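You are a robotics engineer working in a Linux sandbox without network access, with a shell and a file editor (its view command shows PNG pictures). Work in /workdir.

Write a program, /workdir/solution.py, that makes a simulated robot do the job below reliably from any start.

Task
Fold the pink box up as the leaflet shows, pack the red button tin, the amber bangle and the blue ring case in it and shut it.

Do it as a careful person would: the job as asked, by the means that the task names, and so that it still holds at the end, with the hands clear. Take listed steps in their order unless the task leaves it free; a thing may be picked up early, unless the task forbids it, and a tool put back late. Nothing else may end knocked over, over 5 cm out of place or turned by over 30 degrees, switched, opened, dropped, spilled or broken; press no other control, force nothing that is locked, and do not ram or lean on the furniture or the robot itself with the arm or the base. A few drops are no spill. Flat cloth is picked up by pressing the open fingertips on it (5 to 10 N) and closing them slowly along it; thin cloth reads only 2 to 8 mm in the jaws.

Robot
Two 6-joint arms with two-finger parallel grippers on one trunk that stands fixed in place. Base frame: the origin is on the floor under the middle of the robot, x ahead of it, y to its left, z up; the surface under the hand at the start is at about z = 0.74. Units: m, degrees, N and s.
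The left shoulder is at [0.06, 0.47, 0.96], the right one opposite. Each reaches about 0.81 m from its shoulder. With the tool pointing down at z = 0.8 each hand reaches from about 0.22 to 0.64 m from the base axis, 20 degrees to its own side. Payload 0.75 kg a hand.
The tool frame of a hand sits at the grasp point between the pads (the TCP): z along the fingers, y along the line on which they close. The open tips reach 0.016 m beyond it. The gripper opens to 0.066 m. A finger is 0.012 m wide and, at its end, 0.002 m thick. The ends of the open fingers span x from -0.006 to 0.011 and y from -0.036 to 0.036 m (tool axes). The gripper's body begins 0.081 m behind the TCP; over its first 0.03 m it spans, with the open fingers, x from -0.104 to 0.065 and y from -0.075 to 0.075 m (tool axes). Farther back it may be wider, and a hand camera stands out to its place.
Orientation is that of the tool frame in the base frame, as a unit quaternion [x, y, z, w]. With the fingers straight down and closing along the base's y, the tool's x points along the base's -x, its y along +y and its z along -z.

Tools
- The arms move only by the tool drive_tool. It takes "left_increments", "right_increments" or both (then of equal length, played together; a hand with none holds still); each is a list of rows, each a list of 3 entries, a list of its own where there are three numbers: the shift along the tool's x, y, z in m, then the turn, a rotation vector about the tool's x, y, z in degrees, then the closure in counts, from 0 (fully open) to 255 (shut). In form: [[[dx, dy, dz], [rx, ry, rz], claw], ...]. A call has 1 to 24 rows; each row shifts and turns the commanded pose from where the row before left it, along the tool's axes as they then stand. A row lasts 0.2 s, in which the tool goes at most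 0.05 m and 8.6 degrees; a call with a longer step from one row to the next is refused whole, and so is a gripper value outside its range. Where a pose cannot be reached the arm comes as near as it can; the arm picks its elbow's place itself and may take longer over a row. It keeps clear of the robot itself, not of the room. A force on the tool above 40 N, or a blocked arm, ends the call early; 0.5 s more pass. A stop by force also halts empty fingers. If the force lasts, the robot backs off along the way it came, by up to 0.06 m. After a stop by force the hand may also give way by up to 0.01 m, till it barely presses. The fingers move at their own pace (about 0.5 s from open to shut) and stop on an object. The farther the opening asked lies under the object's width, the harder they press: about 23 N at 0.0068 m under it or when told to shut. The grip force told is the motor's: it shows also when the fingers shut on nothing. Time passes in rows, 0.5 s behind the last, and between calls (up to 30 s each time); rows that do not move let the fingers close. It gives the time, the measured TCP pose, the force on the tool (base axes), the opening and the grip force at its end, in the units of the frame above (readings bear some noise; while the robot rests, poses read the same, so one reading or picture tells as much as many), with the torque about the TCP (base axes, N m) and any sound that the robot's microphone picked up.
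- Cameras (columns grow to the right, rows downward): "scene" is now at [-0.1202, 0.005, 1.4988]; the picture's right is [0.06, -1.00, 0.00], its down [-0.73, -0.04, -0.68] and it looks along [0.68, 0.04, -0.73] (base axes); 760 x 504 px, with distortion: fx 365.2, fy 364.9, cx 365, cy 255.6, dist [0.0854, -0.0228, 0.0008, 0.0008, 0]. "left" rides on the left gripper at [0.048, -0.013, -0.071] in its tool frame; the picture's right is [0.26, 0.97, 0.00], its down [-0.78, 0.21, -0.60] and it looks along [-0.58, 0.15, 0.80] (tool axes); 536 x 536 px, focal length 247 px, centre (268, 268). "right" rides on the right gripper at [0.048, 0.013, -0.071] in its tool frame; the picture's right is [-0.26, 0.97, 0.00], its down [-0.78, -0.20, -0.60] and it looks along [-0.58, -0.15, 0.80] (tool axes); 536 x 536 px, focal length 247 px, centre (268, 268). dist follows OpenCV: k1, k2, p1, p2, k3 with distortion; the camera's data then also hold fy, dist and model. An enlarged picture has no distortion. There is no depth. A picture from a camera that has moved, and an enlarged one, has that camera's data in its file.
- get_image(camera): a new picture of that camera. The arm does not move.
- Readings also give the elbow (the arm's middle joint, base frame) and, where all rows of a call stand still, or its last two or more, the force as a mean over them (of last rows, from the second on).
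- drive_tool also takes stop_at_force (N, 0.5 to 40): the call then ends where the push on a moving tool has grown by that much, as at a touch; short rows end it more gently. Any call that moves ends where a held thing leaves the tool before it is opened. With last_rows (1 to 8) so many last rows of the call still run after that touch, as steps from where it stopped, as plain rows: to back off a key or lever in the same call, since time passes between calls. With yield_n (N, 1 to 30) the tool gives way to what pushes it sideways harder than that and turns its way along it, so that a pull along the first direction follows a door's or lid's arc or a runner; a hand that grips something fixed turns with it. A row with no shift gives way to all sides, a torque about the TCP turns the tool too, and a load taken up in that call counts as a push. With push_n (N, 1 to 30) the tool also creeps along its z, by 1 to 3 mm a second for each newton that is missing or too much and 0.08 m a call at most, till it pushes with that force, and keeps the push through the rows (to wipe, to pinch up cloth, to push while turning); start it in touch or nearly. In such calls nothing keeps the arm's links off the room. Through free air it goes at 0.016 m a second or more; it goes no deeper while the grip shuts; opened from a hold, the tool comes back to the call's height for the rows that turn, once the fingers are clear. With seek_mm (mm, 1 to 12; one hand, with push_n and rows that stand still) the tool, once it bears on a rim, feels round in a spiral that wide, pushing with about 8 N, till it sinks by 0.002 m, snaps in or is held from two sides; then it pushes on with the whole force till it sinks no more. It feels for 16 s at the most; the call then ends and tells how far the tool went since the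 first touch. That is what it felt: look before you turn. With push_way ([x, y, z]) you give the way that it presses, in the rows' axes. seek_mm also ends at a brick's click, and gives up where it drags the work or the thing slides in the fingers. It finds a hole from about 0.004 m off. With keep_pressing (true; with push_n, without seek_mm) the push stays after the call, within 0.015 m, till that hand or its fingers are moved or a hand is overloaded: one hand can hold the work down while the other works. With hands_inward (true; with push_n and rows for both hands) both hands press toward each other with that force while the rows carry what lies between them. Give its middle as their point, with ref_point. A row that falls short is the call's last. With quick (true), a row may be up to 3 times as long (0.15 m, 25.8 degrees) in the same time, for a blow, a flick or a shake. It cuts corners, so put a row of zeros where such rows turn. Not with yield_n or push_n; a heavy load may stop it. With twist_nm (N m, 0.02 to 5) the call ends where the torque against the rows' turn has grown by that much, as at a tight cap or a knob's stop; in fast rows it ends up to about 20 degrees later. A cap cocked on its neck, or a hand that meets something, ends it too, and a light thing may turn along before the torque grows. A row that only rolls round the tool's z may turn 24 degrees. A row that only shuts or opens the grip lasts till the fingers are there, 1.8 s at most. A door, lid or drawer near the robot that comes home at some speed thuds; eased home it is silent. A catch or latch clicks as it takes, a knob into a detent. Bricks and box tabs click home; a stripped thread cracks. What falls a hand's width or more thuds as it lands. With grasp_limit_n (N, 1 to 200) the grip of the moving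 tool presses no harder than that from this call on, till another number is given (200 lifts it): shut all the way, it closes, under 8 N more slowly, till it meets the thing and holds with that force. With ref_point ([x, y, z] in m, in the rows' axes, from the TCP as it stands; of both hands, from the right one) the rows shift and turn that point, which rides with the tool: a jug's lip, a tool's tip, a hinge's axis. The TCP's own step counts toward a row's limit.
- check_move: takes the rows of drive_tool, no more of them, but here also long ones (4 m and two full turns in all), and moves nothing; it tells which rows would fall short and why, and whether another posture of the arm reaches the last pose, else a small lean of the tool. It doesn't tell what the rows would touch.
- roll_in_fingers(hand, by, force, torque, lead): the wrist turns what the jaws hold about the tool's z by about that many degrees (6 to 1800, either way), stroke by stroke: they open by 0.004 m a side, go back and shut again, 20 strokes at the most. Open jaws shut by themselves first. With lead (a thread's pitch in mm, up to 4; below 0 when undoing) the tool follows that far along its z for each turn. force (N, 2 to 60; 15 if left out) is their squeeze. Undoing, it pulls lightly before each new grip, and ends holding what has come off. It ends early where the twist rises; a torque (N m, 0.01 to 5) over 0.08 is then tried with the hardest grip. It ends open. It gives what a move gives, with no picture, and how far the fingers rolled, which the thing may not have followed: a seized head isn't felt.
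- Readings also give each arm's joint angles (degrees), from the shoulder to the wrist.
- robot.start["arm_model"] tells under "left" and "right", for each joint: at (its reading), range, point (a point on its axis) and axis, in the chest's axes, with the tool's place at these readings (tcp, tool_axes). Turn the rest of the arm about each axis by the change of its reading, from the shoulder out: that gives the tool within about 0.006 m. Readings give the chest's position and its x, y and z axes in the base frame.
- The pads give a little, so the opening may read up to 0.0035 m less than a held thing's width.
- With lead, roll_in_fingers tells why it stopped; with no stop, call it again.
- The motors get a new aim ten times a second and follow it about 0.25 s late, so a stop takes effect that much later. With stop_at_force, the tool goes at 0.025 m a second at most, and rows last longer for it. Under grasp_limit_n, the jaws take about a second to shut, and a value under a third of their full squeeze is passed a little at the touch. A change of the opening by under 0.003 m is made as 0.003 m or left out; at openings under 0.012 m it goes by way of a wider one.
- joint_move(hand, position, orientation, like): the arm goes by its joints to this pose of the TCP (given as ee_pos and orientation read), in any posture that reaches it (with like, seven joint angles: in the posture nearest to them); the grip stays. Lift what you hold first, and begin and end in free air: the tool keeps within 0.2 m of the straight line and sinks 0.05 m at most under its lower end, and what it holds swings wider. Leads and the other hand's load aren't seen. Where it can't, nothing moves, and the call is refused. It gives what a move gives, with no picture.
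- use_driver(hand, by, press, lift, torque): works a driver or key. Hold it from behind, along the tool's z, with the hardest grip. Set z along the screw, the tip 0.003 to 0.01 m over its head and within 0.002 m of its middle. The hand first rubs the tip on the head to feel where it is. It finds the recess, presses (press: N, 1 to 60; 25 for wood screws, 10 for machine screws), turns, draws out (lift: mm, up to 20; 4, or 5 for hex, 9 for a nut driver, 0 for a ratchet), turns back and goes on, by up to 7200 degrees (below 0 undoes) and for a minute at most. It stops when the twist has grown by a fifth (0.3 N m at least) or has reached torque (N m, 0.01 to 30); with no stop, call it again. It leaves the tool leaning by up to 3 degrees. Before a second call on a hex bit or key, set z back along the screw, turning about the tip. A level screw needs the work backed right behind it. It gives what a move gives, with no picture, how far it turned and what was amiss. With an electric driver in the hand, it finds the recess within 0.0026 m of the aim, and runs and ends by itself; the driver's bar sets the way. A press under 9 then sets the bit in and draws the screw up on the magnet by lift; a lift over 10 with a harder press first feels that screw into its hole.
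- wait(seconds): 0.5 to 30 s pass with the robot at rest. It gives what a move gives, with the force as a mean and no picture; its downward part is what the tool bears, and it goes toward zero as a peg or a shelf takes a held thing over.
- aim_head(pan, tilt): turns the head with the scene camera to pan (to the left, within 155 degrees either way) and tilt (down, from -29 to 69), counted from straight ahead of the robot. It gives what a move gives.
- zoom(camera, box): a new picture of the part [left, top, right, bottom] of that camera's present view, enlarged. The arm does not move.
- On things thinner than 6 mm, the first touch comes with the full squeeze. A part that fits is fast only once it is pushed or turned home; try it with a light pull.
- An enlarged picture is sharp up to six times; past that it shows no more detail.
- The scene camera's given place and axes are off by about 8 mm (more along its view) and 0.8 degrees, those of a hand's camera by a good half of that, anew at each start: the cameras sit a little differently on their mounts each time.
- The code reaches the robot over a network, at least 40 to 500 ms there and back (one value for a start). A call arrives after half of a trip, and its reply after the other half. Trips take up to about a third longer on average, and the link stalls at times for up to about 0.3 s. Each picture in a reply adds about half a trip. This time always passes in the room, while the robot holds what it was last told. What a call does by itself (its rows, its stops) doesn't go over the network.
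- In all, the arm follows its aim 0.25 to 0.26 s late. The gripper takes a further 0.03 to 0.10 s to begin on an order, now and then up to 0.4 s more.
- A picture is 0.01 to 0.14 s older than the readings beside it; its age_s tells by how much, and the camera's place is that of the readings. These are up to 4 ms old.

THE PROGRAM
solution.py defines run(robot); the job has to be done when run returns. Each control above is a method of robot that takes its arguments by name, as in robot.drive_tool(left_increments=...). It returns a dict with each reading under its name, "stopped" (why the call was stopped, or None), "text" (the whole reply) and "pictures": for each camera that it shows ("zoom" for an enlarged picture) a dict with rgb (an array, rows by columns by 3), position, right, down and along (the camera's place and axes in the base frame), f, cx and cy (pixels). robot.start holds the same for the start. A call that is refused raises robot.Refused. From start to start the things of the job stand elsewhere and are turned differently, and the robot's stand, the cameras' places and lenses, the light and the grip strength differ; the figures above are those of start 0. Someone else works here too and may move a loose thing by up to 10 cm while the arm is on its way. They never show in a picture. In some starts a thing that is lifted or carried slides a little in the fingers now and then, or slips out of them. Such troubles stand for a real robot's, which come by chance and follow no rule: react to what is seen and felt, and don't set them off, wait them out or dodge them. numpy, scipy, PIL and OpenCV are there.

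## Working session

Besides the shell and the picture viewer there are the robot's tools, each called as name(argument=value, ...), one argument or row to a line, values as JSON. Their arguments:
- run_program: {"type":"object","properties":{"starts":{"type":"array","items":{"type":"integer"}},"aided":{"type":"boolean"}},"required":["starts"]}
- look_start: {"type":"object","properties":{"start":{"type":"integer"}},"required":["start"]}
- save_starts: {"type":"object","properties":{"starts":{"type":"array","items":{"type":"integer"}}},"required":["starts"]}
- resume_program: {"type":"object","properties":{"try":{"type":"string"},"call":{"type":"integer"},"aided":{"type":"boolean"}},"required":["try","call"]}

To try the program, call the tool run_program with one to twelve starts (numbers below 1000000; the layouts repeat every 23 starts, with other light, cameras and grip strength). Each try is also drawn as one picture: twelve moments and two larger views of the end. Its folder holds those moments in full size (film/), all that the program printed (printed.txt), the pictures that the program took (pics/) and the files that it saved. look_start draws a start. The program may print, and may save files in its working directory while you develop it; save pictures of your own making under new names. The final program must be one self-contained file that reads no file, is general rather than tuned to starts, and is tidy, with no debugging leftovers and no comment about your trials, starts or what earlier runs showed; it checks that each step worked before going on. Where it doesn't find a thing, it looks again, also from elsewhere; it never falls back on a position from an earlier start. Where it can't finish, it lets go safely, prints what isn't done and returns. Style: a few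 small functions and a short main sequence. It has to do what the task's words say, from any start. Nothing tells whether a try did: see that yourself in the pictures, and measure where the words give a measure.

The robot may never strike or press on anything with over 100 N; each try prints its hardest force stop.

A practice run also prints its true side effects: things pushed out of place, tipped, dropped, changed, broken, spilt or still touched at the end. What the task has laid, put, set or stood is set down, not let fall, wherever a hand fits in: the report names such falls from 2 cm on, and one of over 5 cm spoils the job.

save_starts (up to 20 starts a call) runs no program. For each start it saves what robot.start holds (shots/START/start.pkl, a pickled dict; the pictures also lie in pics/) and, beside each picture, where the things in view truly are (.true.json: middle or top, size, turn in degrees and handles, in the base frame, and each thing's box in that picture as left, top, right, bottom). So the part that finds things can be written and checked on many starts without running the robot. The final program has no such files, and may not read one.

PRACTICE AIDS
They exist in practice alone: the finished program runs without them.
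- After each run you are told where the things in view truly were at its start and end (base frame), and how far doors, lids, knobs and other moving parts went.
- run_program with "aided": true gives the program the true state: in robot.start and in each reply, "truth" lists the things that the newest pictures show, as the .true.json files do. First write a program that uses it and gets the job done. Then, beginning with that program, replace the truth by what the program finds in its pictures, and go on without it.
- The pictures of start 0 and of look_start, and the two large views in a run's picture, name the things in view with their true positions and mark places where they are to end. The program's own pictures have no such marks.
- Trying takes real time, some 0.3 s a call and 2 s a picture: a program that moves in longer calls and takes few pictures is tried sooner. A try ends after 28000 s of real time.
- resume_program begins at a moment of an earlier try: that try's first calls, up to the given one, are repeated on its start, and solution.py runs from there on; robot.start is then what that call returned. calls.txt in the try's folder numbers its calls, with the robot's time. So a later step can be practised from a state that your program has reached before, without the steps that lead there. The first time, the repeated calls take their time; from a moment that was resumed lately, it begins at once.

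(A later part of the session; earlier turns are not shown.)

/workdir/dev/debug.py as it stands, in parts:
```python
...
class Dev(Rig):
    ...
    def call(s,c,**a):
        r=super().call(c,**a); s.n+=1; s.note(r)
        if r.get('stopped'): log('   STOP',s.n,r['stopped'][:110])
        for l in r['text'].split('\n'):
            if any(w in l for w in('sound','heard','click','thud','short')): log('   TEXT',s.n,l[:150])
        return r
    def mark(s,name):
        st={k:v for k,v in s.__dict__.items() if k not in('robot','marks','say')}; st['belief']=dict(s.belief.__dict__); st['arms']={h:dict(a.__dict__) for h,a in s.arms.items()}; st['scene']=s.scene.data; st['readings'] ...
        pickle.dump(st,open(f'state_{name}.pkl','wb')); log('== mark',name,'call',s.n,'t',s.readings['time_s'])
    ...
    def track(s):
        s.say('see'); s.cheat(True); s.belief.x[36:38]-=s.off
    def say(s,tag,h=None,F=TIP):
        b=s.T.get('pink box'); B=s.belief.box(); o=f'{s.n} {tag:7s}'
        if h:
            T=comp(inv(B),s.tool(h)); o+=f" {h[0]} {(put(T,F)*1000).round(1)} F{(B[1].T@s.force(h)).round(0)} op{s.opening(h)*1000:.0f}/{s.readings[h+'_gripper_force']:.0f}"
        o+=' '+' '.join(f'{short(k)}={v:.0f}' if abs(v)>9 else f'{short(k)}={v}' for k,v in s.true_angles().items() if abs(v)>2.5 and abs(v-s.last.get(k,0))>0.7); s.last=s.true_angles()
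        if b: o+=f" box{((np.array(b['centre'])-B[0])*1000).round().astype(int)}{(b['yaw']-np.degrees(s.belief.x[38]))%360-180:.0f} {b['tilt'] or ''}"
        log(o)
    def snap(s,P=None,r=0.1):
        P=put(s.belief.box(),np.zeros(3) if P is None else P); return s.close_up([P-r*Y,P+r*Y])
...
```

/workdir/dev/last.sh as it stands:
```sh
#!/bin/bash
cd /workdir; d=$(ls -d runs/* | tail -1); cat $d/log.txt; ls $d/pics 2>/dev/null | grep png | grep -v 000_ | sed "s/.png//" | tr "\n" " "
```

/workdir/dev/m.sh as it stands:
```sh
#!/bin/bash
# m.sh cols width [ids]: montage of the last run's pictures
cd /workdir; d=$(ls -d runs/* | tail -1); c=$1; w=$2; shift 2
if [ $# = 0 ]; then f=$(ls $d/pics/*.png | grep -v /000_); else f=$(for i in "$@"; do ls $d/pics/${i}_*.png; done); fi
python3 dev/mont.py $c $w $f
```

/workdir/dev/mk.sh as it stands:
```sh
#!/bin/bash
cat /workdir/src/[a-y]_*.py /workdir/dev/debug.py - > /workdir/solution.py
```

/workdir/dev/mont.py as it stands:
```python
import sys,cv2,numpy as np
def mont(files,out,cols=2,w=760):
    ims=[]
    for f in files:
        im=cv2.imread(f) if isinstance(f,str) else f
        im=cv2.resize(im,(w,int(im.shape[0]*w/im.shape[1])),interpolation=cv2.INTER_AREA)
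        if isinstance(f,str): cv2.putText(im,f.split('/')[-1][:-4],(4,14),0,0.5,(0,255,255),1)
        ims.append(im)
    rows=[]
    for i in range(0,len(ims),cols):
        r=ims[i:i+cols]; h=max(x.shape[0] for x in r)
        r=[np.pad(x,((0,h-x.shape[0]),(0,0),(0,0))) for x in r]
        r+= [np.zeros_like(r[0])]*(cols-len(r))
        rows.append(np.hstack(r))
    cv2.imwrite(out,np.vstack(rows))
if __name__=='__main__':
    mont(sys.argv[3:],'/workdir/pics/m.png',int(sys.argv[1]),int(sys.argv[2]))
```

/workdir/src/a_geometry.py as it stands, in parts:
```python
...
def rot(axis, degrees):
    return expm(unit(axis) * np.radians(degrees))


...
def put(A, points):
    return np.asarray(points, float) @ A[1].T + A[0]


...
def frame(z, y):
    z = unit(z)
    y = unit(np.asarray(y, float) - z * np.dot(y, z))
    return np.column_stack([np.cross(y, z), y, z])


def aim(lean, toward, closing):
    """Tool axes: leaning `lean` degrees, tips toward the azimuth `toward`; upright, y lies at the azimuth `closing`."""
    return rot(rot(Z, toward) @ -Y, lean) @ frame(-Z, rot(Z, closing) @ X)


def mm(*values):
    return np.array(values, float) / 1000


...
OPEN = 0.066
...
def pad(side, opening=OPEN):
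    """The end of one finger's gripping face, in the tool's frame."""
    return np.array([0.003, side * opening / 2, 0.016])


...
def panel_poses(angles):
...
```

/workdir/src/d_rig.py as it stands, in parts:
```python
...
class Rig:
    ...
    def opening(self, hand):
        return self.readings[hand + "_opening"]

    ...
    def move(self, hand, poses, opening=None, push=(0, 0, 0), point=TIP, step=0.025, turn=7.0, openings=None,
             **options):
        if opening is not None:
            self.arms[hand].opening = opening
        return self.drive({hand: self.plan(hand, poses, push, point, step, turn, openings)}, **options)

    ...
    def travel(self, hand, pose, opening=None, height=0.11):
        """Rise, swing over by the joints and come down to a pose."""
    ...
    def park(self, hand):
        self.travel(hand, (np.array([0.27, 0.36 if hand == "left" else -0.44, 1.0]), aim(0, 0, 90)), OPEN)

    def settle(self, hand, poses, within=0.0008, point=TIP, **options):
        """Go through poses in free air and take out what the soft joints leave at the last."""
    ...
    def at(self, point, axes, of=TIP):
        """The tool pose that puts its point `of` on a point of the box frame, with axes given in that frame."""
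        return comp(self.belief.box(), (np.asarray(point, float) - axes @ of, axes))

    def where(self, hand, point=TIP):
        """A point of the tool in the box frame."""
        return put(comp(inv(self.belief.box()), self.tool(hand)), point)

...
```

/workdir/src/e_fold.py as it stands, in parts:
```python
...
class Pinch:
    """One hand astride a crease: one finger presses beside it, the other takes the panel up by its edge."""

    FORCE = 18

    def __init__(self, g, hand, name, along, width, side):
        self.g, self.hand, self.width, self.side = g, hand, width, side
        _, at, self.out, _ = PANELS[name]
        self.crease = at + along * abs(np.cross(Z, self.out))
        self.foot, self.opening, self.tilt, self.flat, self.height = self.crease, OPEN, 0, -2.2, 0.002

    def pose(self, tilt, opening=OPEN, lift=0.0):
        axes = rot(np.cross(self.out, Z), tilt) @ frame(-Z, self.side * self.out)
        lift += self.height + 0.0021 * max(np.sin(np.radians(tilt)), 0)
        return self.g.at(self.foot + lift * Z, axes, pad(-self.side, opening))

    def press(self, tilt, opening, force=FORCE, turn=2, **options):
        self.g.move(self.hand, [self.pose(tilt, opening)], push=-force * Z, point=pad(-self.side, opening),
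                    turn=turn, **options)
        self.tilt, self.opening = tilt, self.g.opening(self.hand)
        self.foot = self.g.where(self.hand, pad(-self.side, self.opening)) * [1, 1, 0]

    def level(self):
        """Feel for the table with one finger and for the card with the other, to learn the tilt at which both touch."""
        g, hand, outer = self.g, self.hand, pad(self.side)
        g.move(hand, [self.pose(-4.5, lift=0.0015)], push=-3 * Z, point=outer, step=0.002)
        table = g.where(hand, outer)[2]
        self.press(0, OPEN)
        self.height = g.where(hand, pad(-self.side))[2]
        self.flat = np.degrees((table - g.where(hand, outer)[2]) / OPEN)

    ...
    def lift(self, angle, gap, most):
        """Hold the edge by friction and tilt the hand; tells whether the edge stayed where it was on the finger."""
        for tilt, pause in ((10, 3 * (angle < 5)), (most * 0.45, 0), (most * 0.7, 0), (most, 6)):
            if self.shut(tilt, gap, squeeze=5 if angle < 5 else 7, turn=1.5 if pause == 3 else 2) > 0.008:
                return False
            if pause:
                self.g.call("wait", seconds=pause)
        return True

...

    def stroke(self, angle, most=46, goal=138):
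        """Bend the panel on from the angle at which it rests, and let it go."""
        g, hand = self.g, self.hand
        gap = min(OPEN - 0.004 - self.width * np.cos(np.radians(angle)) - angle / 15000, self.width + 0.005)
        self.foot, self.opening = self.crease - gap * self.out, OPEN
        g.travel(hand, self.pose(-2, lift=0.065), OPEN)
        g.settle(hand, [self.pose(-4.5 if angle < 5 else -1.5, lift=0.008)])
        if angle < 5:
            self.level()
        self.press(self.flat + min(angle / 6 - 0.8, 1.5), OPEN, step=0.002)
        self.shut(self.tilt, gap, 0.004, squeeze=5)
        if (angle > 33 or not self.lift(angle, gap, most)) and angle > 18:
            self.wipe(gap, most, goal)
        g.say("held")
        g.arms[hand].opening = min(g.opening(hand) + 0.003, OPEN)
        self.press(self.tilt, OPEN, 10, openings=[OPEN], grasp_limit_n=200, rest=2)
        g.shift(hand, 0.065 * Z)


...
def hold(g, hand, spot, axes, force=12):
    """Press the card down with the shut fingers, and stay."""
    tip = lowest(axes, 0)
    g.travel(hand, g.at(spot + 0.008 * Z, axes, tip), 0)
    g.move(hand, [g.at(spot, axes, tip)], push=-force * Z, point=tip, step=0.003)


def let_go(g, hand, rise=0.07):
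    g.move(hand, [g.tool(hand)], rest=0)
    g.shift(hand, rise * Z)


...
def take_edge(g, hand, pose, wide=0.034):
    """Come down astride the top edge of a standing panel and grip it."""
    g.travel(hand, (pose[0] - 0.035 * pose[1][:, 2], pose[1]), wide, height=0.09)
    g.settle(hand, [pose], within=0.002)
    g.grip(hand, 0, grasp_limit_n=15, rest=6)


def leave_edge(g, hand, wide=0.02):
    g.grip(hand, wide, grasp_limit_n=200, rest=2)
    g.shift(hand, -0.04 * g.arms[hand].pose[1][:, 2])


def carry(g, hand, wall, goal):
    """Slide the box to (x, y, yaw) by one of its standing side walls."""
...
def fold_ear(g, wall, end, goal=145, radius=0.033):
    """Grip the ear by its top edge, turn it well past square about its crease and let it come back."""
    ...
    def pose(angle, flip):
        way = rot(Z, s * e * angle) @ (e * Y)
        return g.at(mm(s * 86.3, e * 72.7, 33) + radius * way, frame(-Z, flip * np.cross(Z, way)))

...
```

```bash
cd /workdir; dev/mk.sh <<'E'
def main(g):
    g.track()
    carry(g,'right','near',np.array([0.385,-0.15,0.0])); g.say('carried'); g.track()
    for wall,s in (('near',-1),('far',1)):
        if s>0: g.move('left',[(np.array([0.3,0.2,0.95]),aim(0,0,90))]); carry(g,'right','far',np.array([0.33,-0.15,0.0])); g.say('carried'); g.track(); g.mark('near_ears')
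        hold(g,'left',mm(-58*s,167,2),aim(30,-82+13*s,150)); g.say('hold','left')
        for end in ('back','front'):
            fold_ear(g,wall,end); g.track()
        g.snap(r=0.2); let_go(g,'left')
E
```

```text
(no output)
```

resume_program(
  try="034_start5",
  call=170,
  aided=true,
)

```text
start 5: the program ran to its end; ended at 639 s after 86 calls; force stops 0; side effects: none; picture: runs/036_start5/film.png
truly, at the start (base frame, m): pink box middle [0.416, -0.016, 0.741], turned 178.0 degrees; red button tin middle [0.443, 0.259, 0.749], turned -97.0 degrees; pink box inside top [0.416, -0.017, 0.742], turned 178.0 degrees; amber bangle middle [0.56, 0.279, 0.749], turned -93.0 degrees; blue ring case middle [0.59, 0.191, 0.752], turned 130.0 degrees; pink box right side middle [0.303, -0.012, 0.741], turned to -0.0 degrees (shut 90.0, open 0.0); pink box right back ear middle [0.3, -0.114, 0.741], turned to 0.0 degrees (shut 90.0, open 0.0); pink box inner wall middle [0.421, 0.144, 0.741], turned to -0.0 degrees (shut 90.0, open 0.0); small folded orange t-shirt middle [0.44, 0.485, 0.771], turned -89.0 degrees; pink box wall top middle [0.42, 0.115, 0.741], turned to -0.0 degrees (shut 90.0, open 0.0); pink box right front ear middle [0.307, 0.09, 0.741], turned to -0.0 degrees (shut 90.0, open 0.0); pink box back wall middle [0.412, -0.118, 0.741], turned to -0.0 degrees (shut 90.0, open 0.0); pink box right lid wing middle [0.307, -0.215, 0.741], turned to 0.0 degrees (shut 90.0, open 0.0); small folded blue t-shirt middle [0.443, 0.489, 0.75], turned -91.0 degrees; pink box front wall middle [0.419, 0.086, 0.741], turned to -0.0 degrees (shut 90.0, open 0.0); pink box lid middle [0.409, -0.215, 0.741], turned to 0.0 degrees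 (shut 90.0, open 0.0)
truly, at the end (base frame, m): pink box middle [0.338, -0.147, 0.742], turned -178.0 degrees; red button tin middle [0.443, 0.259, 0.749], turned -97.0 degrees; pink box inside top [0.338, -0.149, 0.743], turned -178.0 degrees; amber bangle middle [0.56, 0.279, 0.749], turned -93.0 degrees; blue ring case middle [0.59, 0.191, 0.752], turned 130.0 degrees; pink box left front ear middle [0.396, -0.07, 0.772], turned to 84.5 degrees (shut 90.0, open 0.0); pink box left side middle [0.428, -0.144, 0.768], turned to 81.8 degrees (shut 90.0, open 0.0); pink box inner wall middle [0.331, 0.012, 0.741], turned to 0.3 degrees (shut 90.0, open 0.0); pink box front wall middle [0.334, -0.045, 0.742], turned to -1.0 degrees (shut 90.0, open 0.0); pink box right front ear middle [0.273, -0.074, 0.773], turned to 84.2 degrees (shut 90.0, open 0.0); pink box wall top middle [0.333, -0.016, 0.741], turned to 0.4 degrees (shut 90.0, open 0.0); pink box left back ear middle [0.403, -0.221, 0.771], turned to 84.3 degrees (shut 90.0, open 0.0); pink box right side middle [0.247, -0.151, 0.768], turned to 79.8 degrees (shut 90.0, open 0.0); pink box right back ear middle [0.278, -0.225, 0.772], turned to 85.3 degrees (shut 90.0, open 0.0); pink box back wall middle [0.342, -0.249, 0.741], turned to 0.2 degrees (shut 90.0, open 0.0); pink box lid middle [0.346, -0.347, 0.741], turned to 0.0 degrees (shut 90.0, open 0.0)
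truly, parts that move: pink box right side turns from 90 (shut) to 0 (open) degrees: -0 at the start, -0 to 90.2 on the way, 79.8 at the end; pink box right back ear turns from 90 (shut) to 0 (open) degrees: 0 at the start, 0 to 145 on the way, 85.3 at the end; pink box inner wall turns from 90 (shut) to 0 (open) degrees: -0 at the start, -0 to 1.8 on the way, 0.3 at the end; pink box wall top turns from 90 (shut) to 0 (open) degrees: -0 at the start, -0.2 to 1.1 on the way, 0.4 at the end; pink box right front ear turns from 90 (shut) to 0 (open) degrees: -0 at the start, -1.7 to 144.8 on the way, 84.2 at the end; pink box back wall turns from 90 (shut) to 0 (open) degrees: -0 at the start, -1.3 to 0.5 on the way, 0.2 at the end; pink box right lid wing turns from 90 (shut) to 0 (open) degrees: 0 at the start, 0 to 1.4 on the way, 1.4 at the end; pink box front wall turns from 90 (shut) to 0 (open) degrees: -0 at the start, -3.1 to 0.1 on the way, -1 at the end
```

```bash
cd /workdir; dev/last.sh; dev/m.sh 2 600
```

```text
170 see      box[-4  1  1]0 
182 carried  box[-7  1  1]0 
182 see      box[-7  1  1]0 
185 hold    l [ 59.6 164.9   4.6] F[-2.  1. 15.] op0/26  box[-4  1  1]0 
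192 gripped r [ -90.8 -103.2   33.5] F[-0.  0. -0.] op1/19 near=88 box[-6  1  2]-1 
194 turned  r [-68.3 -47.3  34.4] F[-2. -3.  0.] op1/19 near=89 nBE=145 box[-4  0  2]0 
198 see     near=80 nBE=86 box[-5  1  1]0 
205 gripped r [-87.2 105.6  32.7] F[1. 2. 1.] op2/17 near=88 box[-4  1  1]0 
207 turned  r [-66.1  45.4  34. ] F[ 3.  2. -3.] op1/17 near=90 nFE=145 box[-4  1  2]0 
211 see     near=80 nFE=84 box[-5  1  2]0 
226 carried far=81 box[2 1 1]1 
226 see      box[2 1 1]1 
== mark near_ears call 226 t 559.1
228 hold    l [-58.  166.5   3. ] F[-0.  1. 14.] op0/26  box[-4  1  1]0 
235 gripped r [  90.1 -107.    32.9] F[-2. -2.  6.] op1/20 far=88 box[-2  1  2]0 
237 turned  r [ 68.  -45.6  35.5] F[-4. -3.  0.] op1/21 fBE=144 far=90 box[-2  1  3]0 1
241 see     fBE=84 far=82 box[-2  2  1]0 
247 gripped r [ 89.8 109.1  34.9] F[-4. -3.  0.] op1/18 far=89 box[-1  2  1]1 
249 turned  r [67.7 45.1 35.3] F[-0. -1. -2.] op1/18 fFE=144 far=91 box[0 2 2]1 
253 see     fFE=84 far=82 box[0 2 2]1 
== mark end call 256 t 638.4
257_zoom 302_zoom 
```

```bash
cd /workdir; cp runs/036_start5/state_end.pkl dev/state.pkl; dev/mk.sh <<'E'
def main(g):
    g.park('left'); g.track()
    for i in range(6):
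        a=g.belief.angles; angle=a['top']+0.9*a['inner']+2*a['front']
        if angle>68: break
        Pinch(g,'right','top',0,0.0554,1).stroke(angle,most=42,goal=160); g.track()
    g.park('right'); g.snap(mm(0,90,20),0.12)
E
```

```text
(no output)
```

resume_program(
  try="036_start5",
  call=256,
  aided=true,
)

```text
start 5: the program ran to its end; ended at 821 s after 89 calls; force stops 0; side effects: none; picture: runs/037_start5/film.png
truly, at the start (base frame, m): pink box middle [0.416, -0.016, 0.741], turned 178.0 degrees; red button tin middle [0.443, 0.259, 0.749], turned -97.0 degrees; pink box inside top [0.416, -0.017, 0.742], turned 178.0 degrees; amber bangle middle [0.56, 0.279, 0.749], turned -93.0 degrees; blue ring case middle [0.59, 0.191, 0.752], turned 130.0 degrees; pink box right side middle [0.303, -0.012, 0.741], turned to -0.0 degrees (shut 90.0, open 0.0); pink box right back ear middle [0.3, -0.114, 0.741], turned to 0.0 degrees (shut 90.0, open 0.0); pink box inner wall middle [0.421, 0.144, 0.741], turned to -0.0 degrees (shut 90.0, open 0.0); small folded orange t-shirt middle [0.44, 0.485, 0.771], turned -89.0 degrees; pink box wall top middle [0.42, 0.115, 0.741], turned to -0.0 degrees (shut 90.0, open 0.0); pink box right front ear middle [0.307, 0.09, 0.741], turned to -0.0 degrees (shut 90.0, open 0.0); pink box back wall middle [0.412, -0.118, 0.741], turned to -0.0 degrees (shut 90.0, open 0.0); pink box right lid wing middle [0.307, -0.215, 0.741], turned to 0.0 degrees (shut 90.0, open 0.0); small folded blue t-shirt middle [0.443, 0.489, 0.75], turned -91.0 degrees; pink box front wall middle [0.419, 0.086, 0.741], turned to -0.0 degrees (shut 90.0, open 0.0); pink box lid middle [0.409, -0.215, 0.741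], turned to 0.0 degrees (shut 90.0, open 0.0)
truly, at the end (base frame, m): pink box middle [0.344, -0.169, 0.741], turned -171.0 degrees; red button tin middle [0.443, 0.259, 0.749], turned -97.0 degrees; pink box inside top [0.344, -0.171, 0.743], turned -171.0 degrees; amber bangle middle [0.56, 0.279, 0.749], turned -93.0 degrees; blue ring case middle [0.59, 0.191, 0.752], turned 130.0 degrees; pink box right lid wing middle [0.276, -0.386, 0.742], turned to 1.3 degrees (shut 90.0, open 0.0); pink box lid flap middle [0.392, -0.458, 0.742], turned to 1.1 degrees (shut 90.0, open 0.0); pink box lid middle [0.377, -0.366, 0.741], turned to 0.0 degrees (shut 90.0, open 0.0); pink box right back ear middle [0.295, -0.254, 0.772], turned to 84.8 degrees (shut 90.0, open 0.0); small folded orange t-shirt middle [0.44, 0.485, 0.771], turned -89.0 degrees; pink box back wall middle [0.361, -0.27, 0.741], turned to 0.0 degrees (shut 90.0, open 0.0); small folded blue t-shirt middle [0.443, 0.489, 0.75], turned -91.0 degrees; pink box left back ear middle [0.418, -0.234, 0.771], turned to 84.0 degrees (shut 90.0, open 0.0); pink box right side middle [0.254, -0.184, 0.767], turned to 79.7 degrees (shut 90.0, open 0.0); pink box left lid wing middle [0.478, -0.353, 0.741], turned to 0.2 degrees (shut 90.0, open 0.0); pink box left side middle [0.433, -0.154, 0.767], turned to 81.6 degrees (shut 90.0, open 0.0)
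truly, parts that move: pink box right side turns from 90 (shut) to 0 (open) degrees: -0 at the start, -0 to 90.2 on the way, 79.7 at the end; pink box right back ear turns from 90 (shut) to 0 (open) degrees: 0 at the start, 0 to 145 on the way, 84.8 at the end; pink box inner wall turns from 90 (shut) to 0 (open) degrees: -0 at the start, -0.1 to 11.7 on the way, -0.1 at the end; pink box wall top turns from 90 (shut) to 0 (open) degrees: -0 at the start, -0.2 to 12.4 on the way, 0.2 at the end; pink box right front ear turns from 90 (shut) to 0 (open) degrees: -0 at the start, -1.7 to 144.8 on the way, 84.1 at the end; pink box back wall turns from 90 (shut) to 0 (open) degrees: -0 at the start, -1.3 to 0.5 on the way, 0 at the end; pink box right lid wing turns from 90 (shut) to 0 (open) degrees: 0 at the start, 0 to 1.4 on the way, 1.3 at the end; pink box front wall turns from 90 (shut) to 0 (open) degrees: -0 at the start, -3.1 to 0.1 on the way, -0 at the end
```

```bash
cd /workdir; dev/last.sh; dev/m.sh 1 760
```

```text
257 see      box[-4  1  2]0 
266  b-3.4  r [  0.5 186.2  -1.5] F[ 3.  5. 12.] op60/11  box[-4  4  1]0 
267  b10.0  r [  0.2 185.   12.1] F[3. 7. 9.] op60/5 inner=7.4 top=7.7 box[-4  3  1]0 
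269  b18.9  r [ -1.7 180.3  19.9] F[4. 6. 9.] op59/4 inner=12 top=12 box[-3  2  1]1 
270  b29.4  r [ -3.5 163.8  23.4] F[2. 3. 6.] op46/0  box[-2  0  1]2 
270 held     box[-2  0  1]2 
272 see      box[-3 -2  1]2 
281  b-3.0  r [ -0.1 186.6  -1.5] F[ 1.  2. 12.] op63/3  box[-4  3  1]0 
282  b10.0  r [ -0.6 184.2  11.9] F[4. 6. 8.] op61/4 inner=6.9 top=7.3 box[-4  3  1]0 
284  b18.9  r [ -3.  170.8  16.5] F[2. 2. 8.] op49/0  box[-3 -1  1]1 
284 held     box[-3 -1  1]1 
286 see      box[-3 -4  1]1 
295  b-3.1  r [ -0.  187.6  -1.6] F[ 3.  4. 12.] op62/3  box[-4  3  1]0 
296  b10.0  r [ -0.3 184.8  11.8] F[4. 6. 9.] op60/4 inner=6.8 top=7.3 box[-4  3  1]0 
298  b18.9  r [ -2.  171.3  16.2] F[2. 2. 9.] op48/0  box[-3  1  1]1 
298 held     box[-3  1  1]1 
300 see      box[-3 -1  1]1 
309  b-3.2  r [  0.5 185.7  -1.6] F[ 0.  3. 13.] op62/7  box[-4  3  1]0 
310  b10.0  r [  0.3 184.1  11.7] F[4. 6. 9.] op62/6 inner=7.1 top=7.4 box[-4  3  1]0 
312  b18.9  r [ -1.8 179.4  20.8] F[3. 5. 8.] op61/3 inner=12 top=12 box[-3  1  1]1 
313  b29.4  r [ -3.1 163.8  24.8] F[3. 3. 6.] op49/0  box[-3  0  1]1 
313 held     box[-3  0  1]1 
315 see      box[-3 -2  1]1 
324  b-2.8  r [  0.5 185.5  -1. ] F[ 2.  5. 14.] op63/4  box[-4  3  1]0 
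325  b10.0  r [ -0.5 182.7  11.8] F[4. 7. 9.] op60/4 inner=7.0 top=7.3 box[-4  1  1]0 
327  b18.9  r [ -2.7 169.3  16.6] F[2. 3. 6.] op48/0  box[-3 -2  1]1 
327 held     box[-3 -2  1]1 
329 see      box[-3 -5  1]1 
338  b-3.3  r [  0.2 185.7  -1.3] F[ 4.  6. 13.] op60/6  box[-4  3  1]0 
339  b10.0  r [ -0.6 184.2  11.9] F[ 4.  6. 10.] op60/4 inner=7.1 top=7.5 box[-4  3  1]0 
341  b18.9  r [ -3.  170.7  16.3] F[2. 2. 7.] op48/0  box[-3  0  1]1 
341 held     box[-3  0  1]1 
343 see      box[-3 -2  1]1 
== mark end call 345 t 820.4
399_zoom 
```

```bash
cd /workdir; python3 - <<'E'
s=open('/workdir/src/e_fold.py').read()
s=s.replace('''g, hand, outer = self.g, self.hand, pad(self.side)
        g.move(hand, [self.pose(-4.5, lift=0.0015)], push=-3 * Z, point=outer, step=0.002)
        table = g.where(hand, outer)[2]
        self.press(0, OPEN)
        self.height = g.where(hand, pad(-self.side))[2]
        self.flat = np.degrees((table - g.where(hand, outer)[2]) / OPEN)''','''g, hand, wide = self.g, self.hand, self.opening
        outer = pad(self.side, wide)
        g.move(hand, [self.pose(-4.5, wide, 0.0015)], push=-3 * Z, point=outer, step=0.002)
        table = g.where(hand, outer)[2]
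        self.press(0, wide)
        self.height = g.where(hand, pad(-self.side, wide))[2]
        self.flat = np.degrees((table - g.where(hand, outer)[2]) / wide)''')
s=s.replace("def press(self, tilt, opening, force=FORCE, turn=2, **options):","def press(self, tilt, opening, force=None, turn=2, **options):\n        force = force or self.FORCE")
s=s.replace("    FORCE = 18\n","    FORCE, SQUEEZE = 18, 5\n").replace("squeeze=5 if angle < 5 else 7","squeeze=self.SQUEEZE if angle < 5 else 7").replace("0.004, squeeze=5)","0.004, squeeze=self.SQUEEZE)")
s=s.replace("def stroke(self, angle, most=46, goal=138):","def stroke(self, angle, most=46, goal=138, gap=None):")
s=s.replace('''        gap = min(OPEN - 0.004 - self.width * np.cos(np.radians(angle)) - angle / 15000, self.width + 0.005)
        self.foot, self.opening = self.crease - gap * self.out, OPEN
        g.travel(hand, self.pose(-2, lift=0.065), OPEN)
        g.settle(hand, [self.pose(-4.5 if angle < 5 else -1.5, lift=0.008)])
''','''        span = 0.004 + self.width * np.cos(np.radians(angle)) + angle / 15000
        gap = min(OPEN - span, self.width + 0.005) if gap is None else gap
        self.foot, self.opening = self.crease - gap * self.out, min(gap + span, OPEN)
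        g.travel(hand, self.pose(-2, self.opening, 0.065), self.opening)
        g.settle(hand, [self.pose(-4.5 if angle < 5 else -1.5, self.opening, 0.008)])
''').replace("1.5), OPEN, step=0.002)","1.5), self.opening, step=0.002)")
open('/workdir/src/e_fold.py','w').write(s)
E
dev/mk.sh <<'E'
def main(g):
    g.park('left'); g.track()
    for F,S,gap in ((18,5,0.0),(28,8,0.001),(28,11,0.002),(28,8,0.001),(28,8,0.001),(28,8,0.001)):
        a=g.belief.angles; angle=a['top']+0.9*a['inner']+2*a['front']
        if angle>68: break
        if angle<1.5: p=Pinch(g,'right','inner',0,0.0495,1); p.FORCE,p.SQUEEZE=F,S; p.stroke(angle,most=42,goal=160,gap=gap)
        else: Pinch(g,'right','top',0,0.0554,1).stroke(angle,most=42,goal=160)
        g.track()
    g.park('right'); g.snap(mm(0,90,20),0.12)
E
```

```text
(no output)
```

resume_program(
  try="036_start5",
  call=256,
  aided=true,
)

```text
start 5: the program ran to its end; ended at 835 s after 78 calls; force stops 0; side effects: none; picture: runs/038_start5/film.png
truly, at the start (base frame, m): pink box middle [0.416, -0.016, 0.741], turned 178.0 degrees; red button tin middle [0.443, 0.259, 0.749], turned -97.0 degrees; pink box inside top [0.416, -0.017, 0.742], turned 178.0 degrees; amber bangle middle [0.56, 0.279, 0.749], turned -93.0 degrees; blue ring case middle [0.59, 0.191, 0.752], turned 130.0 degrees; pink box right side middle [0.303, -0.012, 0.741], turned to -0.0 degrees (shut 90.0, open 0.0); pink box right back ear middle [0.3, -0.114, 0.741], turned to 0.0 degrees (shut 90.0, open 0.0); pink box inner wall middle [0.421, 0.144, 0.741], turned to -0.0 degrees (shut 90.0, open 0.0); small folded orange t-shirt middle [0.44, 0.485, 0.771], turned -89.0 degrees; pink box wall top middle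 [0.42, 0.115, 0.741], turned to -0.0 degrees (shut 90.0, open 0.0); pink box right front ear middle [0.307, 0.09, 0.741], turned to -0.0 degrees (shut 90.0, open 0.0); pink box back wall middle [0.412, -0.118, 0.741], turned to -0.0 degrees (shut 90.0, open 0.0); pink box right lid wing middle [0.307, -0.215, 0.741], turned to 0.0 degrees (shut 90.0, open 0.0); small folded blue t-shirt middle [0.443, 0.489, 0.75], turned -91.0 degrees; pink box front wall middle [0.419, 0.086, 0.741], turned to -0.0 degrees (shut 90.0, open 0.0); pink box lid middle [0.409, -0.215, 0.741], turned to 0.0 degrees (shut 90.0, open 0.0)
truly, at the end (base frame, m): pink box middle [0.354, -0.224, 0.741], turned -168.0 degrees; red button tin middle [0.443, 0.259, 0.749], turned -97.0 degrees; pink box inside top [0.354, -0.226, 0.743], turned -168.0 degrees; amber bangle middle [0.56, 0.279, 0.749], turned -93.0 degrees; blue ring case middle [0.59, 0.191, 0.752], turned 130.0 degrees; pink box right lid wing middle [0.297, -0.444, 0.742], turned to 1.2 degrees (shut 90.0, open 0.0); pink box right back ear middle [0.309, -0.311, 0.772], turned to 84.6 degrees (shut 90.0, open 0.0); pink box lid middle [0.396, -0.419, 0.741], turned to 0.0 degrees (shut 90.0, open 0.0); pink box back wall middle [0.376, -0.324, 0.741], turned to -0.0 degrees (shut 90.0, open 0.0); pink box right side middle [0.265, -0.244, 0.767], turned to 79.6 degrees (shut 90.0, open 0.0); pink box lid flap middle [0.416, -0.51, 0.742], turned to 1.1 degrees (shut 90.0, open 0.0); small folded orange t-shirt middle [0.44, 0.485, 0.771], turned -89.0 degrees; pink box left back ear middle [0.431, -0.285, 0.771], turned to 83.9 degrees (shut 90.0, open 0.0); small folded blue t-shirt middle [0.443, 0.489, 0.75], turned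 -91.0 degrees; pink box left lid wing middle [0.497, -0.401, 0.741], turned to 0.2 degrees (shut 90.0, open 0.0); pink box right front ear middle [0.277, -0.164, 0.772], turned to 84.0 degrees (shut 90.0, open 0.0)
truly, parts that move: pink box right side turns from 90 (shut) to 0 (open) degrees: -0 at the start, -0 to 79.8 on the way, 79.6 at the end; pink box right back ear turns from 90 (shut) to 0 (open) degrees: 0 at the start, 0 to 85.3 on the way, 84.6 at the end; pink box inner wall turns from 90 (shut) to 0 (open) degrees: -0 at the start, -0 to 155.4 on the way, 92.9 at the end; pink box wall top turns from 90 (shut) to 0 (open) degrees: -0 at the start, -0.3 to 11.7 on the way, 1.5 at the end; pink box right front ear turns from 90 (shut) to 0 (open) degrees: -0 at the start, -0 to 84.2 on the way, 84 at the end; pink box back wall turns from 90 (shut) to 0 (open) degrees: -0 at the start, -0.1 to 0.2 on the way, -0 at the end; pink box right lid wing turns from 90 (shut) to 0 (open) degrees: 0 at the start, 0 to 1.2 on the way, 1.2 at the end; pink box front wall turns from 90 (shut) to 0 (open) degrees: -0 at the start, -1 to -0 on the way, 0 at the end
```

```bash
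cd /workdir; dev/last.sh; dev/m.sh 1 760
```

```text
257 see      box[-4  1  2]0 
266  b-3.5  r [  0.5 185.6  -1.6] F[ 3.  6. 13.] op49/4  box[-4  3  1]0 
267  b10.0  r [  0.1 184.5  10.1] F[ 3.  7. 10.] op49/3 inner=10 box[-4  3  1]0 
269  b18.9  r [ -1.2 181.   17.6] F[4. 6. 8.] op49/4 inner=14 top=7.0 box[-3  1  1]1 
270  b29.4  r [ -2.6 175.8  25.8] F[3. 5. 9.] op49/3 inner=23 top=8.5 box[-3  0  1]2 
271  b42.0  r [ -4.8 159.9  26.1] F[1. 3. 4.] op37/0 inner=7.3 box[-3 -2  1]2 
271 held     box[-3 -2  1]2 
273 see      box[-3 -4  1]2 
280  b-1.9  r [ -2.2 182.2  -0. ] F[ 5.  5. 12.] op62/8 inner=8.9 box[-4  0  1]0 
281  b10.0  r [ -5.  173.9  10.3] F[2. 5. 6.] op50/4 inner=16 top=4.2 box[-3 -7  1]1 
281 held     box[-3 -7  1]1 
283 see     inner=9 box[ -4 -12   1]1 
290  b-1.6  r [ -1.4 182.8  -0.1] F[3. 4. 9.] op61/6  box[-3  1  1]0 
291  b10.0  r [ -3.1 179.   11.3] F[5. 6. 8.] op58/4 inner=17 top=5.9 box[-3 -2  1]1 
292  b18.9  r [ -5.9 172.1  17.9] F[4. 6. 8.] op53/6 inner=22 top=7.5 box[-2 -7  1]2 
293  b29.4  r [ -8.3 164.7  26.8] F[3. 5. 8.] op52/4 inner=29 top=12 box[ -2 -10   1]2 
294  b42.0  r [-10.1 155.2  34.5] F[ 2.  4. 10.] op48/8 inner=42 top=8.9 box[ -1 -13   1]3 
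295 held    inner=46 top=6.0 box[ -1 -14   1]3 
297 see     inner=22 box[ -2 -16   1]3 
304  b-0.7  r [ -1.6 178.7   0.7] F[ 2.  3. 11.] op62/6  box[-4  1  1]0 
305  b10.0  r [ -3.8 171.6  10.7] F[2. 4. 2.] op52/0 inner=33 top=3.5 box[-3 -4  1]1 
306 wiped   r [ -7.5 148.8  31.8] F[-4.  2. 28.] op39/15 inner=70 box[ -2 -14   1]2 
307 held     box[ -2 -14   1]2 
309 see     inner=39 box[ -1 -15   1]2 
316  b-0.7  r [ -1.8 165.4   0.9] F[-1. -3. 14.] op54/4 inner=46 box[-4  2  1]0 
   STOP 317 stopped in row 23 (right hand): the held thing left the tool; the commanded pose is now the measured one
317 wiped   r [ -6.7 121.8   7.6] F[0. 2. 4.] op6/2 inner=131 box[-2 -5  1]2 
318 held    inner=126 top=2.9 box[-2 -5  1]2 
320 see     inner=72 box[  4 -21   1]2 
327  b-0.7  r [ -2.5 146.7   0.8] F[-1. -2. 12.] op54/1  box[-4  2  1]0 
329 wiped   r [ -5.1 103.2   9.9] F[ 1.  4. 12.] op12/0 inner=155 top=9 box[-4  0  1]0 
330 held     box[-4  0  1]0 
332 see     inner=93 box[-2 -3  1]0 
== mark end call 334 t 834.6
389_zoom 
```

```bash
cd /workdir; cp runs/038_start5/state_end.pkl dev/state.pkl; cat > src/f_front.py <<'E'


# ---------------------------------------------------------------- the front wall


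def astride(tilt):
    """Tool axes that close along the box's length, leaning out over its front by `tilt`."""
    return rot(X, -tilt) @ frame(-Z, Y)


def raise_front(g, goal=88):
    """Grip the standing inner wall and carry the front wall up with it."""
    angles = g.belief.angles

    def pose(front, slope):
        wall = panel_poses({"front": front, "inner": slope - front})["inner"]
        return g.at(put(wall, mm(0, 166, 0)), astride(90 - slope))

    slope = angles["front"] + angles["top"] + angles["inner"]
    take_edge(g, "left", pose(angles["front"], slope))
    g.say("gripped", "left")
    way = [pose(front, 84) for front in np.linspace(0, goal, 12)]
    g.move("left", way, step=0.008, rest=2)
    g.say("raised", "left")
    g.call("wait", seconds=6)
    g.move("left", way[-2:5:-1], rest=0)
    leave_edge(g, "left", OPEN)


def roll_front(g):
    """One finger stands the front wall up, the other rolls the inner wall down over the ears."""
    def pose(v, z, tilt, opening):
        return g.at(mm(0, v, z), astride(tilt), pad(1, opening / 1000))

    def go(*steps, **options):
        g.move("left", [pose(*step) for step in steps], openings=[step[3] / 1000 for step in steps], step=0.008,
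               turn=3, **options)
        g.say("roll", "left", pad(1, g.opening("left")))

    g.travel("left", pose(140, 70, 35, 66), OPEN, height=0.13)
    g.settle("left", [pose(128, 38, 35, 66)], within=0.002)
    go((105, 40, 35, 66), (76, 45, 35, 66), rest=2)
    go((76, 45, 35, 48), (76, 32, 30, 44), rest=2)
    go((76, 22, 22, 33), rest=2)
    go((76, 22, 10, 20), rest=2)
    go((76, 22, 2, 11), rest=2, grasp_limit_n=16)
    go((76, 22, 2, 0), rest=5)
    go((76, 20, 2, 0), push=-12 * Z, rest=3)
    go((76, 20, 2, 0), push=-22 * Z, rest=3)
    go((76, 22, 2, 0), rest=0)
    leave_edge(g, "left", 0.03)
E
dev/mk.sh <<'E'
def main(g):
    g.track(); carry(g,'right','far',np.array([0.32,-0.12,0.0])); g.track()
    hold(g,'right',mm(0,-46,2),aim(35,90,90),15); g.say('hold','right'); g.mark('held')
    raise_front(g); g.track(); g.snap(mm(0,70,20),0.1); g.mark('raised')
    roll_front(g); g.track(); let_go(g,'right'); g.park('left'); g.snap(mm(0,40,20),0.1); g.track()
E
```

```text
(no output)
```

resume_program(
  try="038_start5",
  call=334,
  aided=true,
)

```text
start 5: the program ran to its end; ended at 935 s after 42 calls; force stops 0; side effects: none; picture: runs/039_start5/film.png
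truly, at the start (base frame, m): pink box middle [0.416, -0.016, 0.741], turned 178.0 degrees; red button tin middle [0.443, 0.259, 0.749], turned -97.0 degrees; pink box inside top [0.416, -0.017, 0.742], turned 178.0 degrees; amber bangle middle [0.56, 0.279, 0.749], turned -93.0 degrees; blue ring case middle [0.59, 0.191, 0.752], turned 130.0 degrees; pink box right side middle [0.303, -0.012, 0.741], turned to -0.0 degrees (shut 90.0, open 0.0); pink box right back ear middle [0.3, -0.114, 0.741], turned to 0.0 degrees (shut 90.0, open 0.0); pink box inner wall middle [0.421, 0.144, 0.741], turned to -0.0 degrees (shut 90.0, open 0.0); small folded orange t-shirt middle [0.44, 0.485, 0.771], turned -89.0 degrees; pink box wall top middle [0.42, 0.115, 0.741], turned to -0.0 degrees (shut 90.0, open 0.0); pink box right front ear middle [0.307, 0.09, 0.741], turned to -0.0 degrees (shut 90.0, open 0.0); pink box back wall middle [0.412, -0.118, 0.741], turned to -0.0 degrees (shut 90.0, open 0.0); pink box right lid wing middle [0.307, -0.215, 0.741], turned to 0.0 degrees (shut 90.0, open 0.0); small folded blue t-shirt middle [0.443, 0.489, 0.75], turned -91.0 degrees; pink box front wall middle [0.419, 0.086, 0.741], turned to -0.0 degrees (shut 90.0, open 0.0); pink box lid middle [0.409, -0.215, 0.741], turned to 0.0 degrees (shut 90.0, open 0.0)
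truly, at the end (base frame, m): pink box middle [0.322, -0.13, 0.741], turned -179.0 degrees; red button tin middle [0.443, 0.259, 0.749], turned -97.0 degrees; pink box inside top [0.322, -0.132, 0.743], turned -179.0 degrees; amber bangle middle [0.56, 0.279, 0.749], turned -93.0 degrees; blue ring case middle [0.59, 0.191, 0.752], turned 130.0 degrees; pink box left back ear middle [0.391, -0.205, 0.775], turned to 83.9 degrees (shut 90.0, open 0.0); pink box right back ear middle [0.255, -0.207, 0.775], turned to 84.5 degrees (shut 90.0, open 0.0); pink box back wall middle [0.324, -0.232, 0.741], turned to -0.0 degrees (shut 90.0, open 0.0); pink box left side middle [0.417, -0.128, 0.766], turned to 70.6 degrees (shut 90.0, open 0.0); pink box right side middle [0.226, -0.132, 0.766], turned to 70.3 degrees (shut 90.0, open 0.0); pink box left front ear middle [0.388, -0.053, 0.776], turned to 84.5 degrees (shut 90.0, open 0.0); pink box front wall middle [0.32, -0.04, 0.763], turned to 55.0 degrees (shut 90.0, open 0.0); pink box right front ear middle [0.253, -0.056, 0.776], turned to 85.2 degrees (shut 90.0, open 0.0); pink box inner wall middle [0.319, -0.018, 0.815], turned to 28.8 degrees (shut 90.0, open 0.0); pink box wall top middle [0.319, -0.023, 0.787], turned to -0.5 degrees (shut 90.0, open 0.0); pink box lid middle [0.325, -0.33, 0.741], turned to -0.0 degrees (shut 90.0, open 0.0)
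truly, parts that move: pink box right side turns from 90 (shut) to 0 (open) degrees: -0 at the start, -0 to 79.8 on the way, 70.3 at the end; pink box right back ear turns from 90 (shut) to 0 (open) degrees: 0 at the start, 0 to 85.3 on the way, 84.5 at the end; pink box inner wall turns from 90 (shut) to 0 (open) degrees: -0 at the start, -1.8 to 155.4 on the way, 28.8 at the end; pink box wall top turns from 90 (shut) to 0 (open) degrees: -0 at the start, -4.3 to 11.7 on the way, -0.5 at the end; pink box right front ear turns from 90 (shut) to 0 (open) degrees: -0 at the start, -0 to 120.6 on the way, 85.2 at the end; pink box back wall turns from 90 (shut) to 0 (open) degrees: -0 at the start, -0.1 to 1.2 on the way, -0 at the end; pink box right lid wing turns from 90 (shut) to 0 (open) degrees: 0 at the start, 0 to 1.2 on the way, 1.2 at the end; pink box front wall turns from 90 (shut) to 0 (open) degrees: -0 at the start, -1 to 100.2 on the way, 55 at the end
```

```bash
cd /workdir; dev/last.sh; dev/m.sh 2 600
```

```text
334 see      box[-4  1  1]0 
343 see      box[1 3 1]1 
346 hold    r [  0.8 -48.9   1.6] F[-2. -3. 17.] op0/25  box[-4  1  1]0 
== mark held call 346 t 864.0
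350 gripped l [  1.4 131.8  32.3] F[-2.  2.  0.] op1/17  box[-4  1  1]0 
352 raised  l [ 1.5 80.3 92.9] F[-3.  7. -3.] op2/16 near=79 nFE=89 front=86 fFE=89 far=81 box[-4  1  3]0 1
356 see     inner=32 nFE=85 front=48 fFE=85 box[-4  1  1]0 
== mark raised call 357 t 893.4
362 roll    l [ 3.9 75.5 48. ] F[-4.  6.  1.] op66/0 nFE=92 front=91 fFE=93 box[-4  1  1]0 
363 roll    l [ 6.4 68.8 43.6] F[-1.  4.  4.] op43/0 near=72 inner=8.5 top=-3.9 nFE=121 front=100 fFE=121 far=72 box[-4  1  1]0 
364 roll    l [ 6.3 70.2 33.6] F[-3.  6.  6.] op32/2 near=71 far=71 box[-4  1  1]0 
365 roll    l [ 7.5 75.8 27.2] F[-1.  5.  3.] op19/2 near=70 inner=14 top=-3.2 nFE=91 front=91 fFE=91 far=71 box[-3  1  1]0 
366 roll    l [ 7.6 76.1 26.6] F[0. 2. 3.] op11/2 inner=18 box[-3  1  1]0 
367 roll    l [ 6.  77.1 23.8] F[ 3. -5.  0.] op2/15 inner=14 top=-3.9 nFE=88 front=87 fFE=88 box[-3  1  1]0 
368 roll    l [ 6.2 77.6 23.4] F[-2.  3. 16.] op2/16 top=-2.7 box[-3  1  1]0 
369 roll    l [ 6.3 79.1 19.4] F[ 1. -2. 23.] op2/16 nFE=87 front=84 fFE=87 box[-3  1  1]0 
370 roll    l [ 5.2 77.7 22.2] F[ 2. -3. -1.] op2/16 inner=12 top=-3.2 front=85 box[-4  1  3]0 1
372 see     inner=27 nFE=85 front=74 fFE=85 box[-4  1  1]0 
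376 see     inner=29 front=55 box[ -3 -12   1]0 
== mark end call 376 t 934.0
390_zoom 414_zoom 434_zoom 
```

```bash
cd /workdir; cp runs/039_start5/state_held.pkl dev/state.pkl; python3 - <<'E'
s=open('/workdir/src/f_front.py').read()
s=s.replace("goal=88","goal=48").replace("[pose(front, 84) for front in np.linspace(0, goal, 12)]","[pose(front, 90 + front / 5) for front in np.linspace(0, goal, 8)]").replace("way[-2:5:-1]","way[-2:3:-1]")
s=s.replace('''pose(140, 70, 35, 66), OPEN, height=0.13)
    g.settle("left", [pose(128, 38, 35, 66)], within=0.002)
    go((105, 40, 35, 66), (76, 45, 35, 66), rest=2)''','''pose(165, 50, 40, 66), OPEN, height=0.13)
    g.settle("left", [pose(135, 14, 40, 66)], within=0.002)
    go((124, 17, 40, 66), (112, 29, 40, 66), (104, 38, 40, 66), rest=2)
    go((92, 45, 38, 66), (77, 47, 35, 66), rest=2)''')
open('/workdir/src/f_front.py','w').write(s)
E
dev/mk.sh <<'E'
def main(g):
    raise_front(g); g.track(); g.mark('raised')
    roll_front(g); g.track(); let_go(g,'right'); g.park('left'); g.snap(mm(0,40,20),0.1); g.track()
E
```

```text
(no output)
```

resume_program(
  try="039_start5",
  call=346,
  aided=true,
)

```text
start 5: the program ran to its end; ended at 934 s after 30 calls; force stops 0; side effects: none; picture: runs/040_start5/film.png
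truly, at the start (base frame, m): pink box middle [0.416, -0.016, 0.741], turned 178.0 degrees; red button tin middle [0.443, 0.259, 0.749], turned -97.0 degrees; pink box inside top [0.416, -0.017, 0.742], turned 178.0 degrees; amber bangle middle [0.56, 0.279, 0.749], turned -93.0 degrees; blue ring case middle [0.59, 0.191, 0.752], turned 130.0 degrees; pink box right side middle [0.303, -0.012, 0.741], turned to -0.0 degrees (shut 90.0, open 0.0); pink box right back ear middle [0.3, -0.114, 0.741], turned to 0.0 degrees (shut 90.0, open 0.0); pink box inner wall middle [0.421, 0.144, 0.741], turned to -0.0 degrees (shut 90.0, open 0.0); small folded orange t-shirt middle [0.44, 0.485, 0.771], turned -89.0 degrees; pink box wall top middle [0.42, 0.115, 0.741], turned to -0.0 degrees (shut 90.0, open 0.0); pink box right front ear middle [0.307, 0.09, 0.741], turned to -0.0 degrees (shut 90.0, open 0.0); pink box back wall middle [0.412, -0.118, 0.741], turned to -0.0 degrees (shut 90.0, open 0.0); pink box right lid wing middle [0.307, -0.215, 0.741], turned to 0.0 degrees (shut 90.0, open 0.0); small folded blue t-shirt middle [0.443, 0.489, 0.75], turned -91.0 degrees; pink box front wall middle [0.419, 0.086, 0.741], turned to -0.0 degrees (shut 90.0, open 0.0); pink box lid middle [0.409, -0.215, 0.741], turned to 0.0 degrees (shut 90.0, open 0.0)
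truly, at the end (base frame, m): pink box middle [0.319, -0.116, 0.741], turned -178.0 degrees; red button tin middle [0.443, 0.259, 0.749], turned -97.0 degrees; pink box inside top [0.319, -0.117, 0.743], turned -178.0 degrees; amber bangle middle [0.56, 0.279, 0.749], turned -93.0 degrees; blue ring case middle [0.59, 0.191, 0.752], turned 130.0 degrees; pink box left back ear middle [0.382, -0.189, 0.77], turned to 83.9 degrees (shut 90.0, open 0.0); pink box right back ear middle [0.262, -0.193, 0.77], turned to 84.4 degrees (shut 90.0, open 0.0); pink box back wall middle [0.323, -0.218, 0.741], turned to 0.1 degrees (shut 90.0, open 0.0); pink box left side middle [0.408, -0.112, 0.768], turned to 84.3 degrees (shut 90.0, open 0.0); pink box right side middle [0.23, -0.119, 0.767], turned to 84.1 degrees (shut 90.0, open 0.0); pink box inner wall middle [0.316, -0.032, 0.795], turned to 85.4 degrees (shut 90.0, open 0.0); pink box left front ear middle [0.376, -0.038, 0.77], turned to 84.7 degrees (shut 90.0, open 0.0); pink box right front ear middle [0.256, -0.043, 0.77], turned to 85.5 degrees (shut 90.0, open 0.0); pink box front wall middle [0.315, -0.024, 0.762], turned to 52.0 degrees (shut 90.0, open 0.0); pink box wall top middle [0.315, -0.007, 0.786], turned to 27.2 degrees (shut 90.0, open 0.0); pink box lid middle [0.327, -0.315, 0.741], turned to -0.1 degrees (shut 90.0, open 0.0)
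truly, parts that move: pink box right side turns from 90 (shut) to 0 (open) degrees: -0 at the start, -0 to 87.9 on the way, 84.1 at the end; pink box right back ear turns from 90 (shut) to 0 (open) degrees: 0 at the start, 0 to 84.6 on the way, 84.4 at the end; pink box inner wall turns from 90 (shut) to 0 (open) degrees: -0 at the start, -0 to 127.2 on the way, 85.4 at the end; pink box wall top turns from 90 (shut) to 0 (open) degrees: -0 at the start, -0 to 27.2 on the way, 27.2 at the end; pink box right front ear turns from 90 (shut) to 0 (open) degrees: -0 at the start, -0 to 92.5 on the way, 85.5 at the end; pink box back wall turns from 90 (shut) to 0 (open) degrees: -0 at the start, -0.3 to 1.5 on the way, 0.1 at the end; pink box right lid wing turns from 90 (shut) to 0 (open) degrees: 0 at the start, 0 to 1.2 on the way, 1.2 at the end; pink box front wall turns from 90 (shut) to 0 (open) degrees: -0 at the start, -0 to 90.9 on the way, 52 at the end
```

```bash
cd /workdir; dev/last.sh; dev/m.sh 2 600
```

```text
351 gripped l [  0.2 131.9  29.3] F[-1.  1.  1.] op2/17  box[-4  0  1]0 
352 raised  l [ -0.1 106.8  77. ] F[-3.  7. -3.] op1/16 inner=51 front=48 box[-4  0  3]0 1
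356 see     inner=75 front=25 box[-4  0  1]0 
== mark raised call 356 t 889.2
361 roll    l [  2.9 105.5  37.1] F[ 1.  0. -5.] op66/0 front=53 box[-4  1  1]0 
362 roll    l [ 3.4 77.  49.2] F[-2.  5.  0.] op66/0 near=79 nFE=90 front=90 fFE=90 far=81 box[-4  1  1]0 
363 roll    l [ 6.5 75.9 38.8] F[-3.  7.  4.] op44/2 near=80 inner=87 nFE=92 front=91 fFE=93 box[-4  1  1]0 
364 roll    l [ 8.5 74.8 38.2] F[-5. 12. 15.] op36/9 near=81 inner=102 nFE=91 fFE=92 far=82 box[-3  0  1]0 
365 roll    l [ 8.7 74.9 37.5] F[-4.  9.  9.] op25/30 near=84 inner=115 nFE=90 front=90 fFE=90 far=84 box[-3  0  1]0 
366 roll    l [ 8.6 75.  38.2] F[-2.  6. 10.] op20/15 near=85 inner=120 far=85 box[-3  0  1]0 
367 roll    l [ 7.7 75.3 38.3] F[ 3. -5. -1.] op14/13 near=87 inner=127 far=87 box[-3  1  1]0 
368 roll    l [ 7.  75.9 26.9] F[ 1. -4. 16.] op8/13 near=88 inner=125 far=88 box[-3  1  1]0 
369 roll    l [ 4.3 76.6 17.5] F[  4. -11.  15.] op7/14 inner=122 box[-4  1  1]0 
370 roll    l [-0.4 78.2 19.1] F[ 4. -9. -5.] op7/14  box[-6  3  2]1 1
372 see     near=84 inner=85 nFE=86 front=52 fFE=85 far=84 box[-6  3  1]1 
376 see     top=27 box[-4  1  1]0 
== mark end call 376 t 933.6
436_zoom 
```

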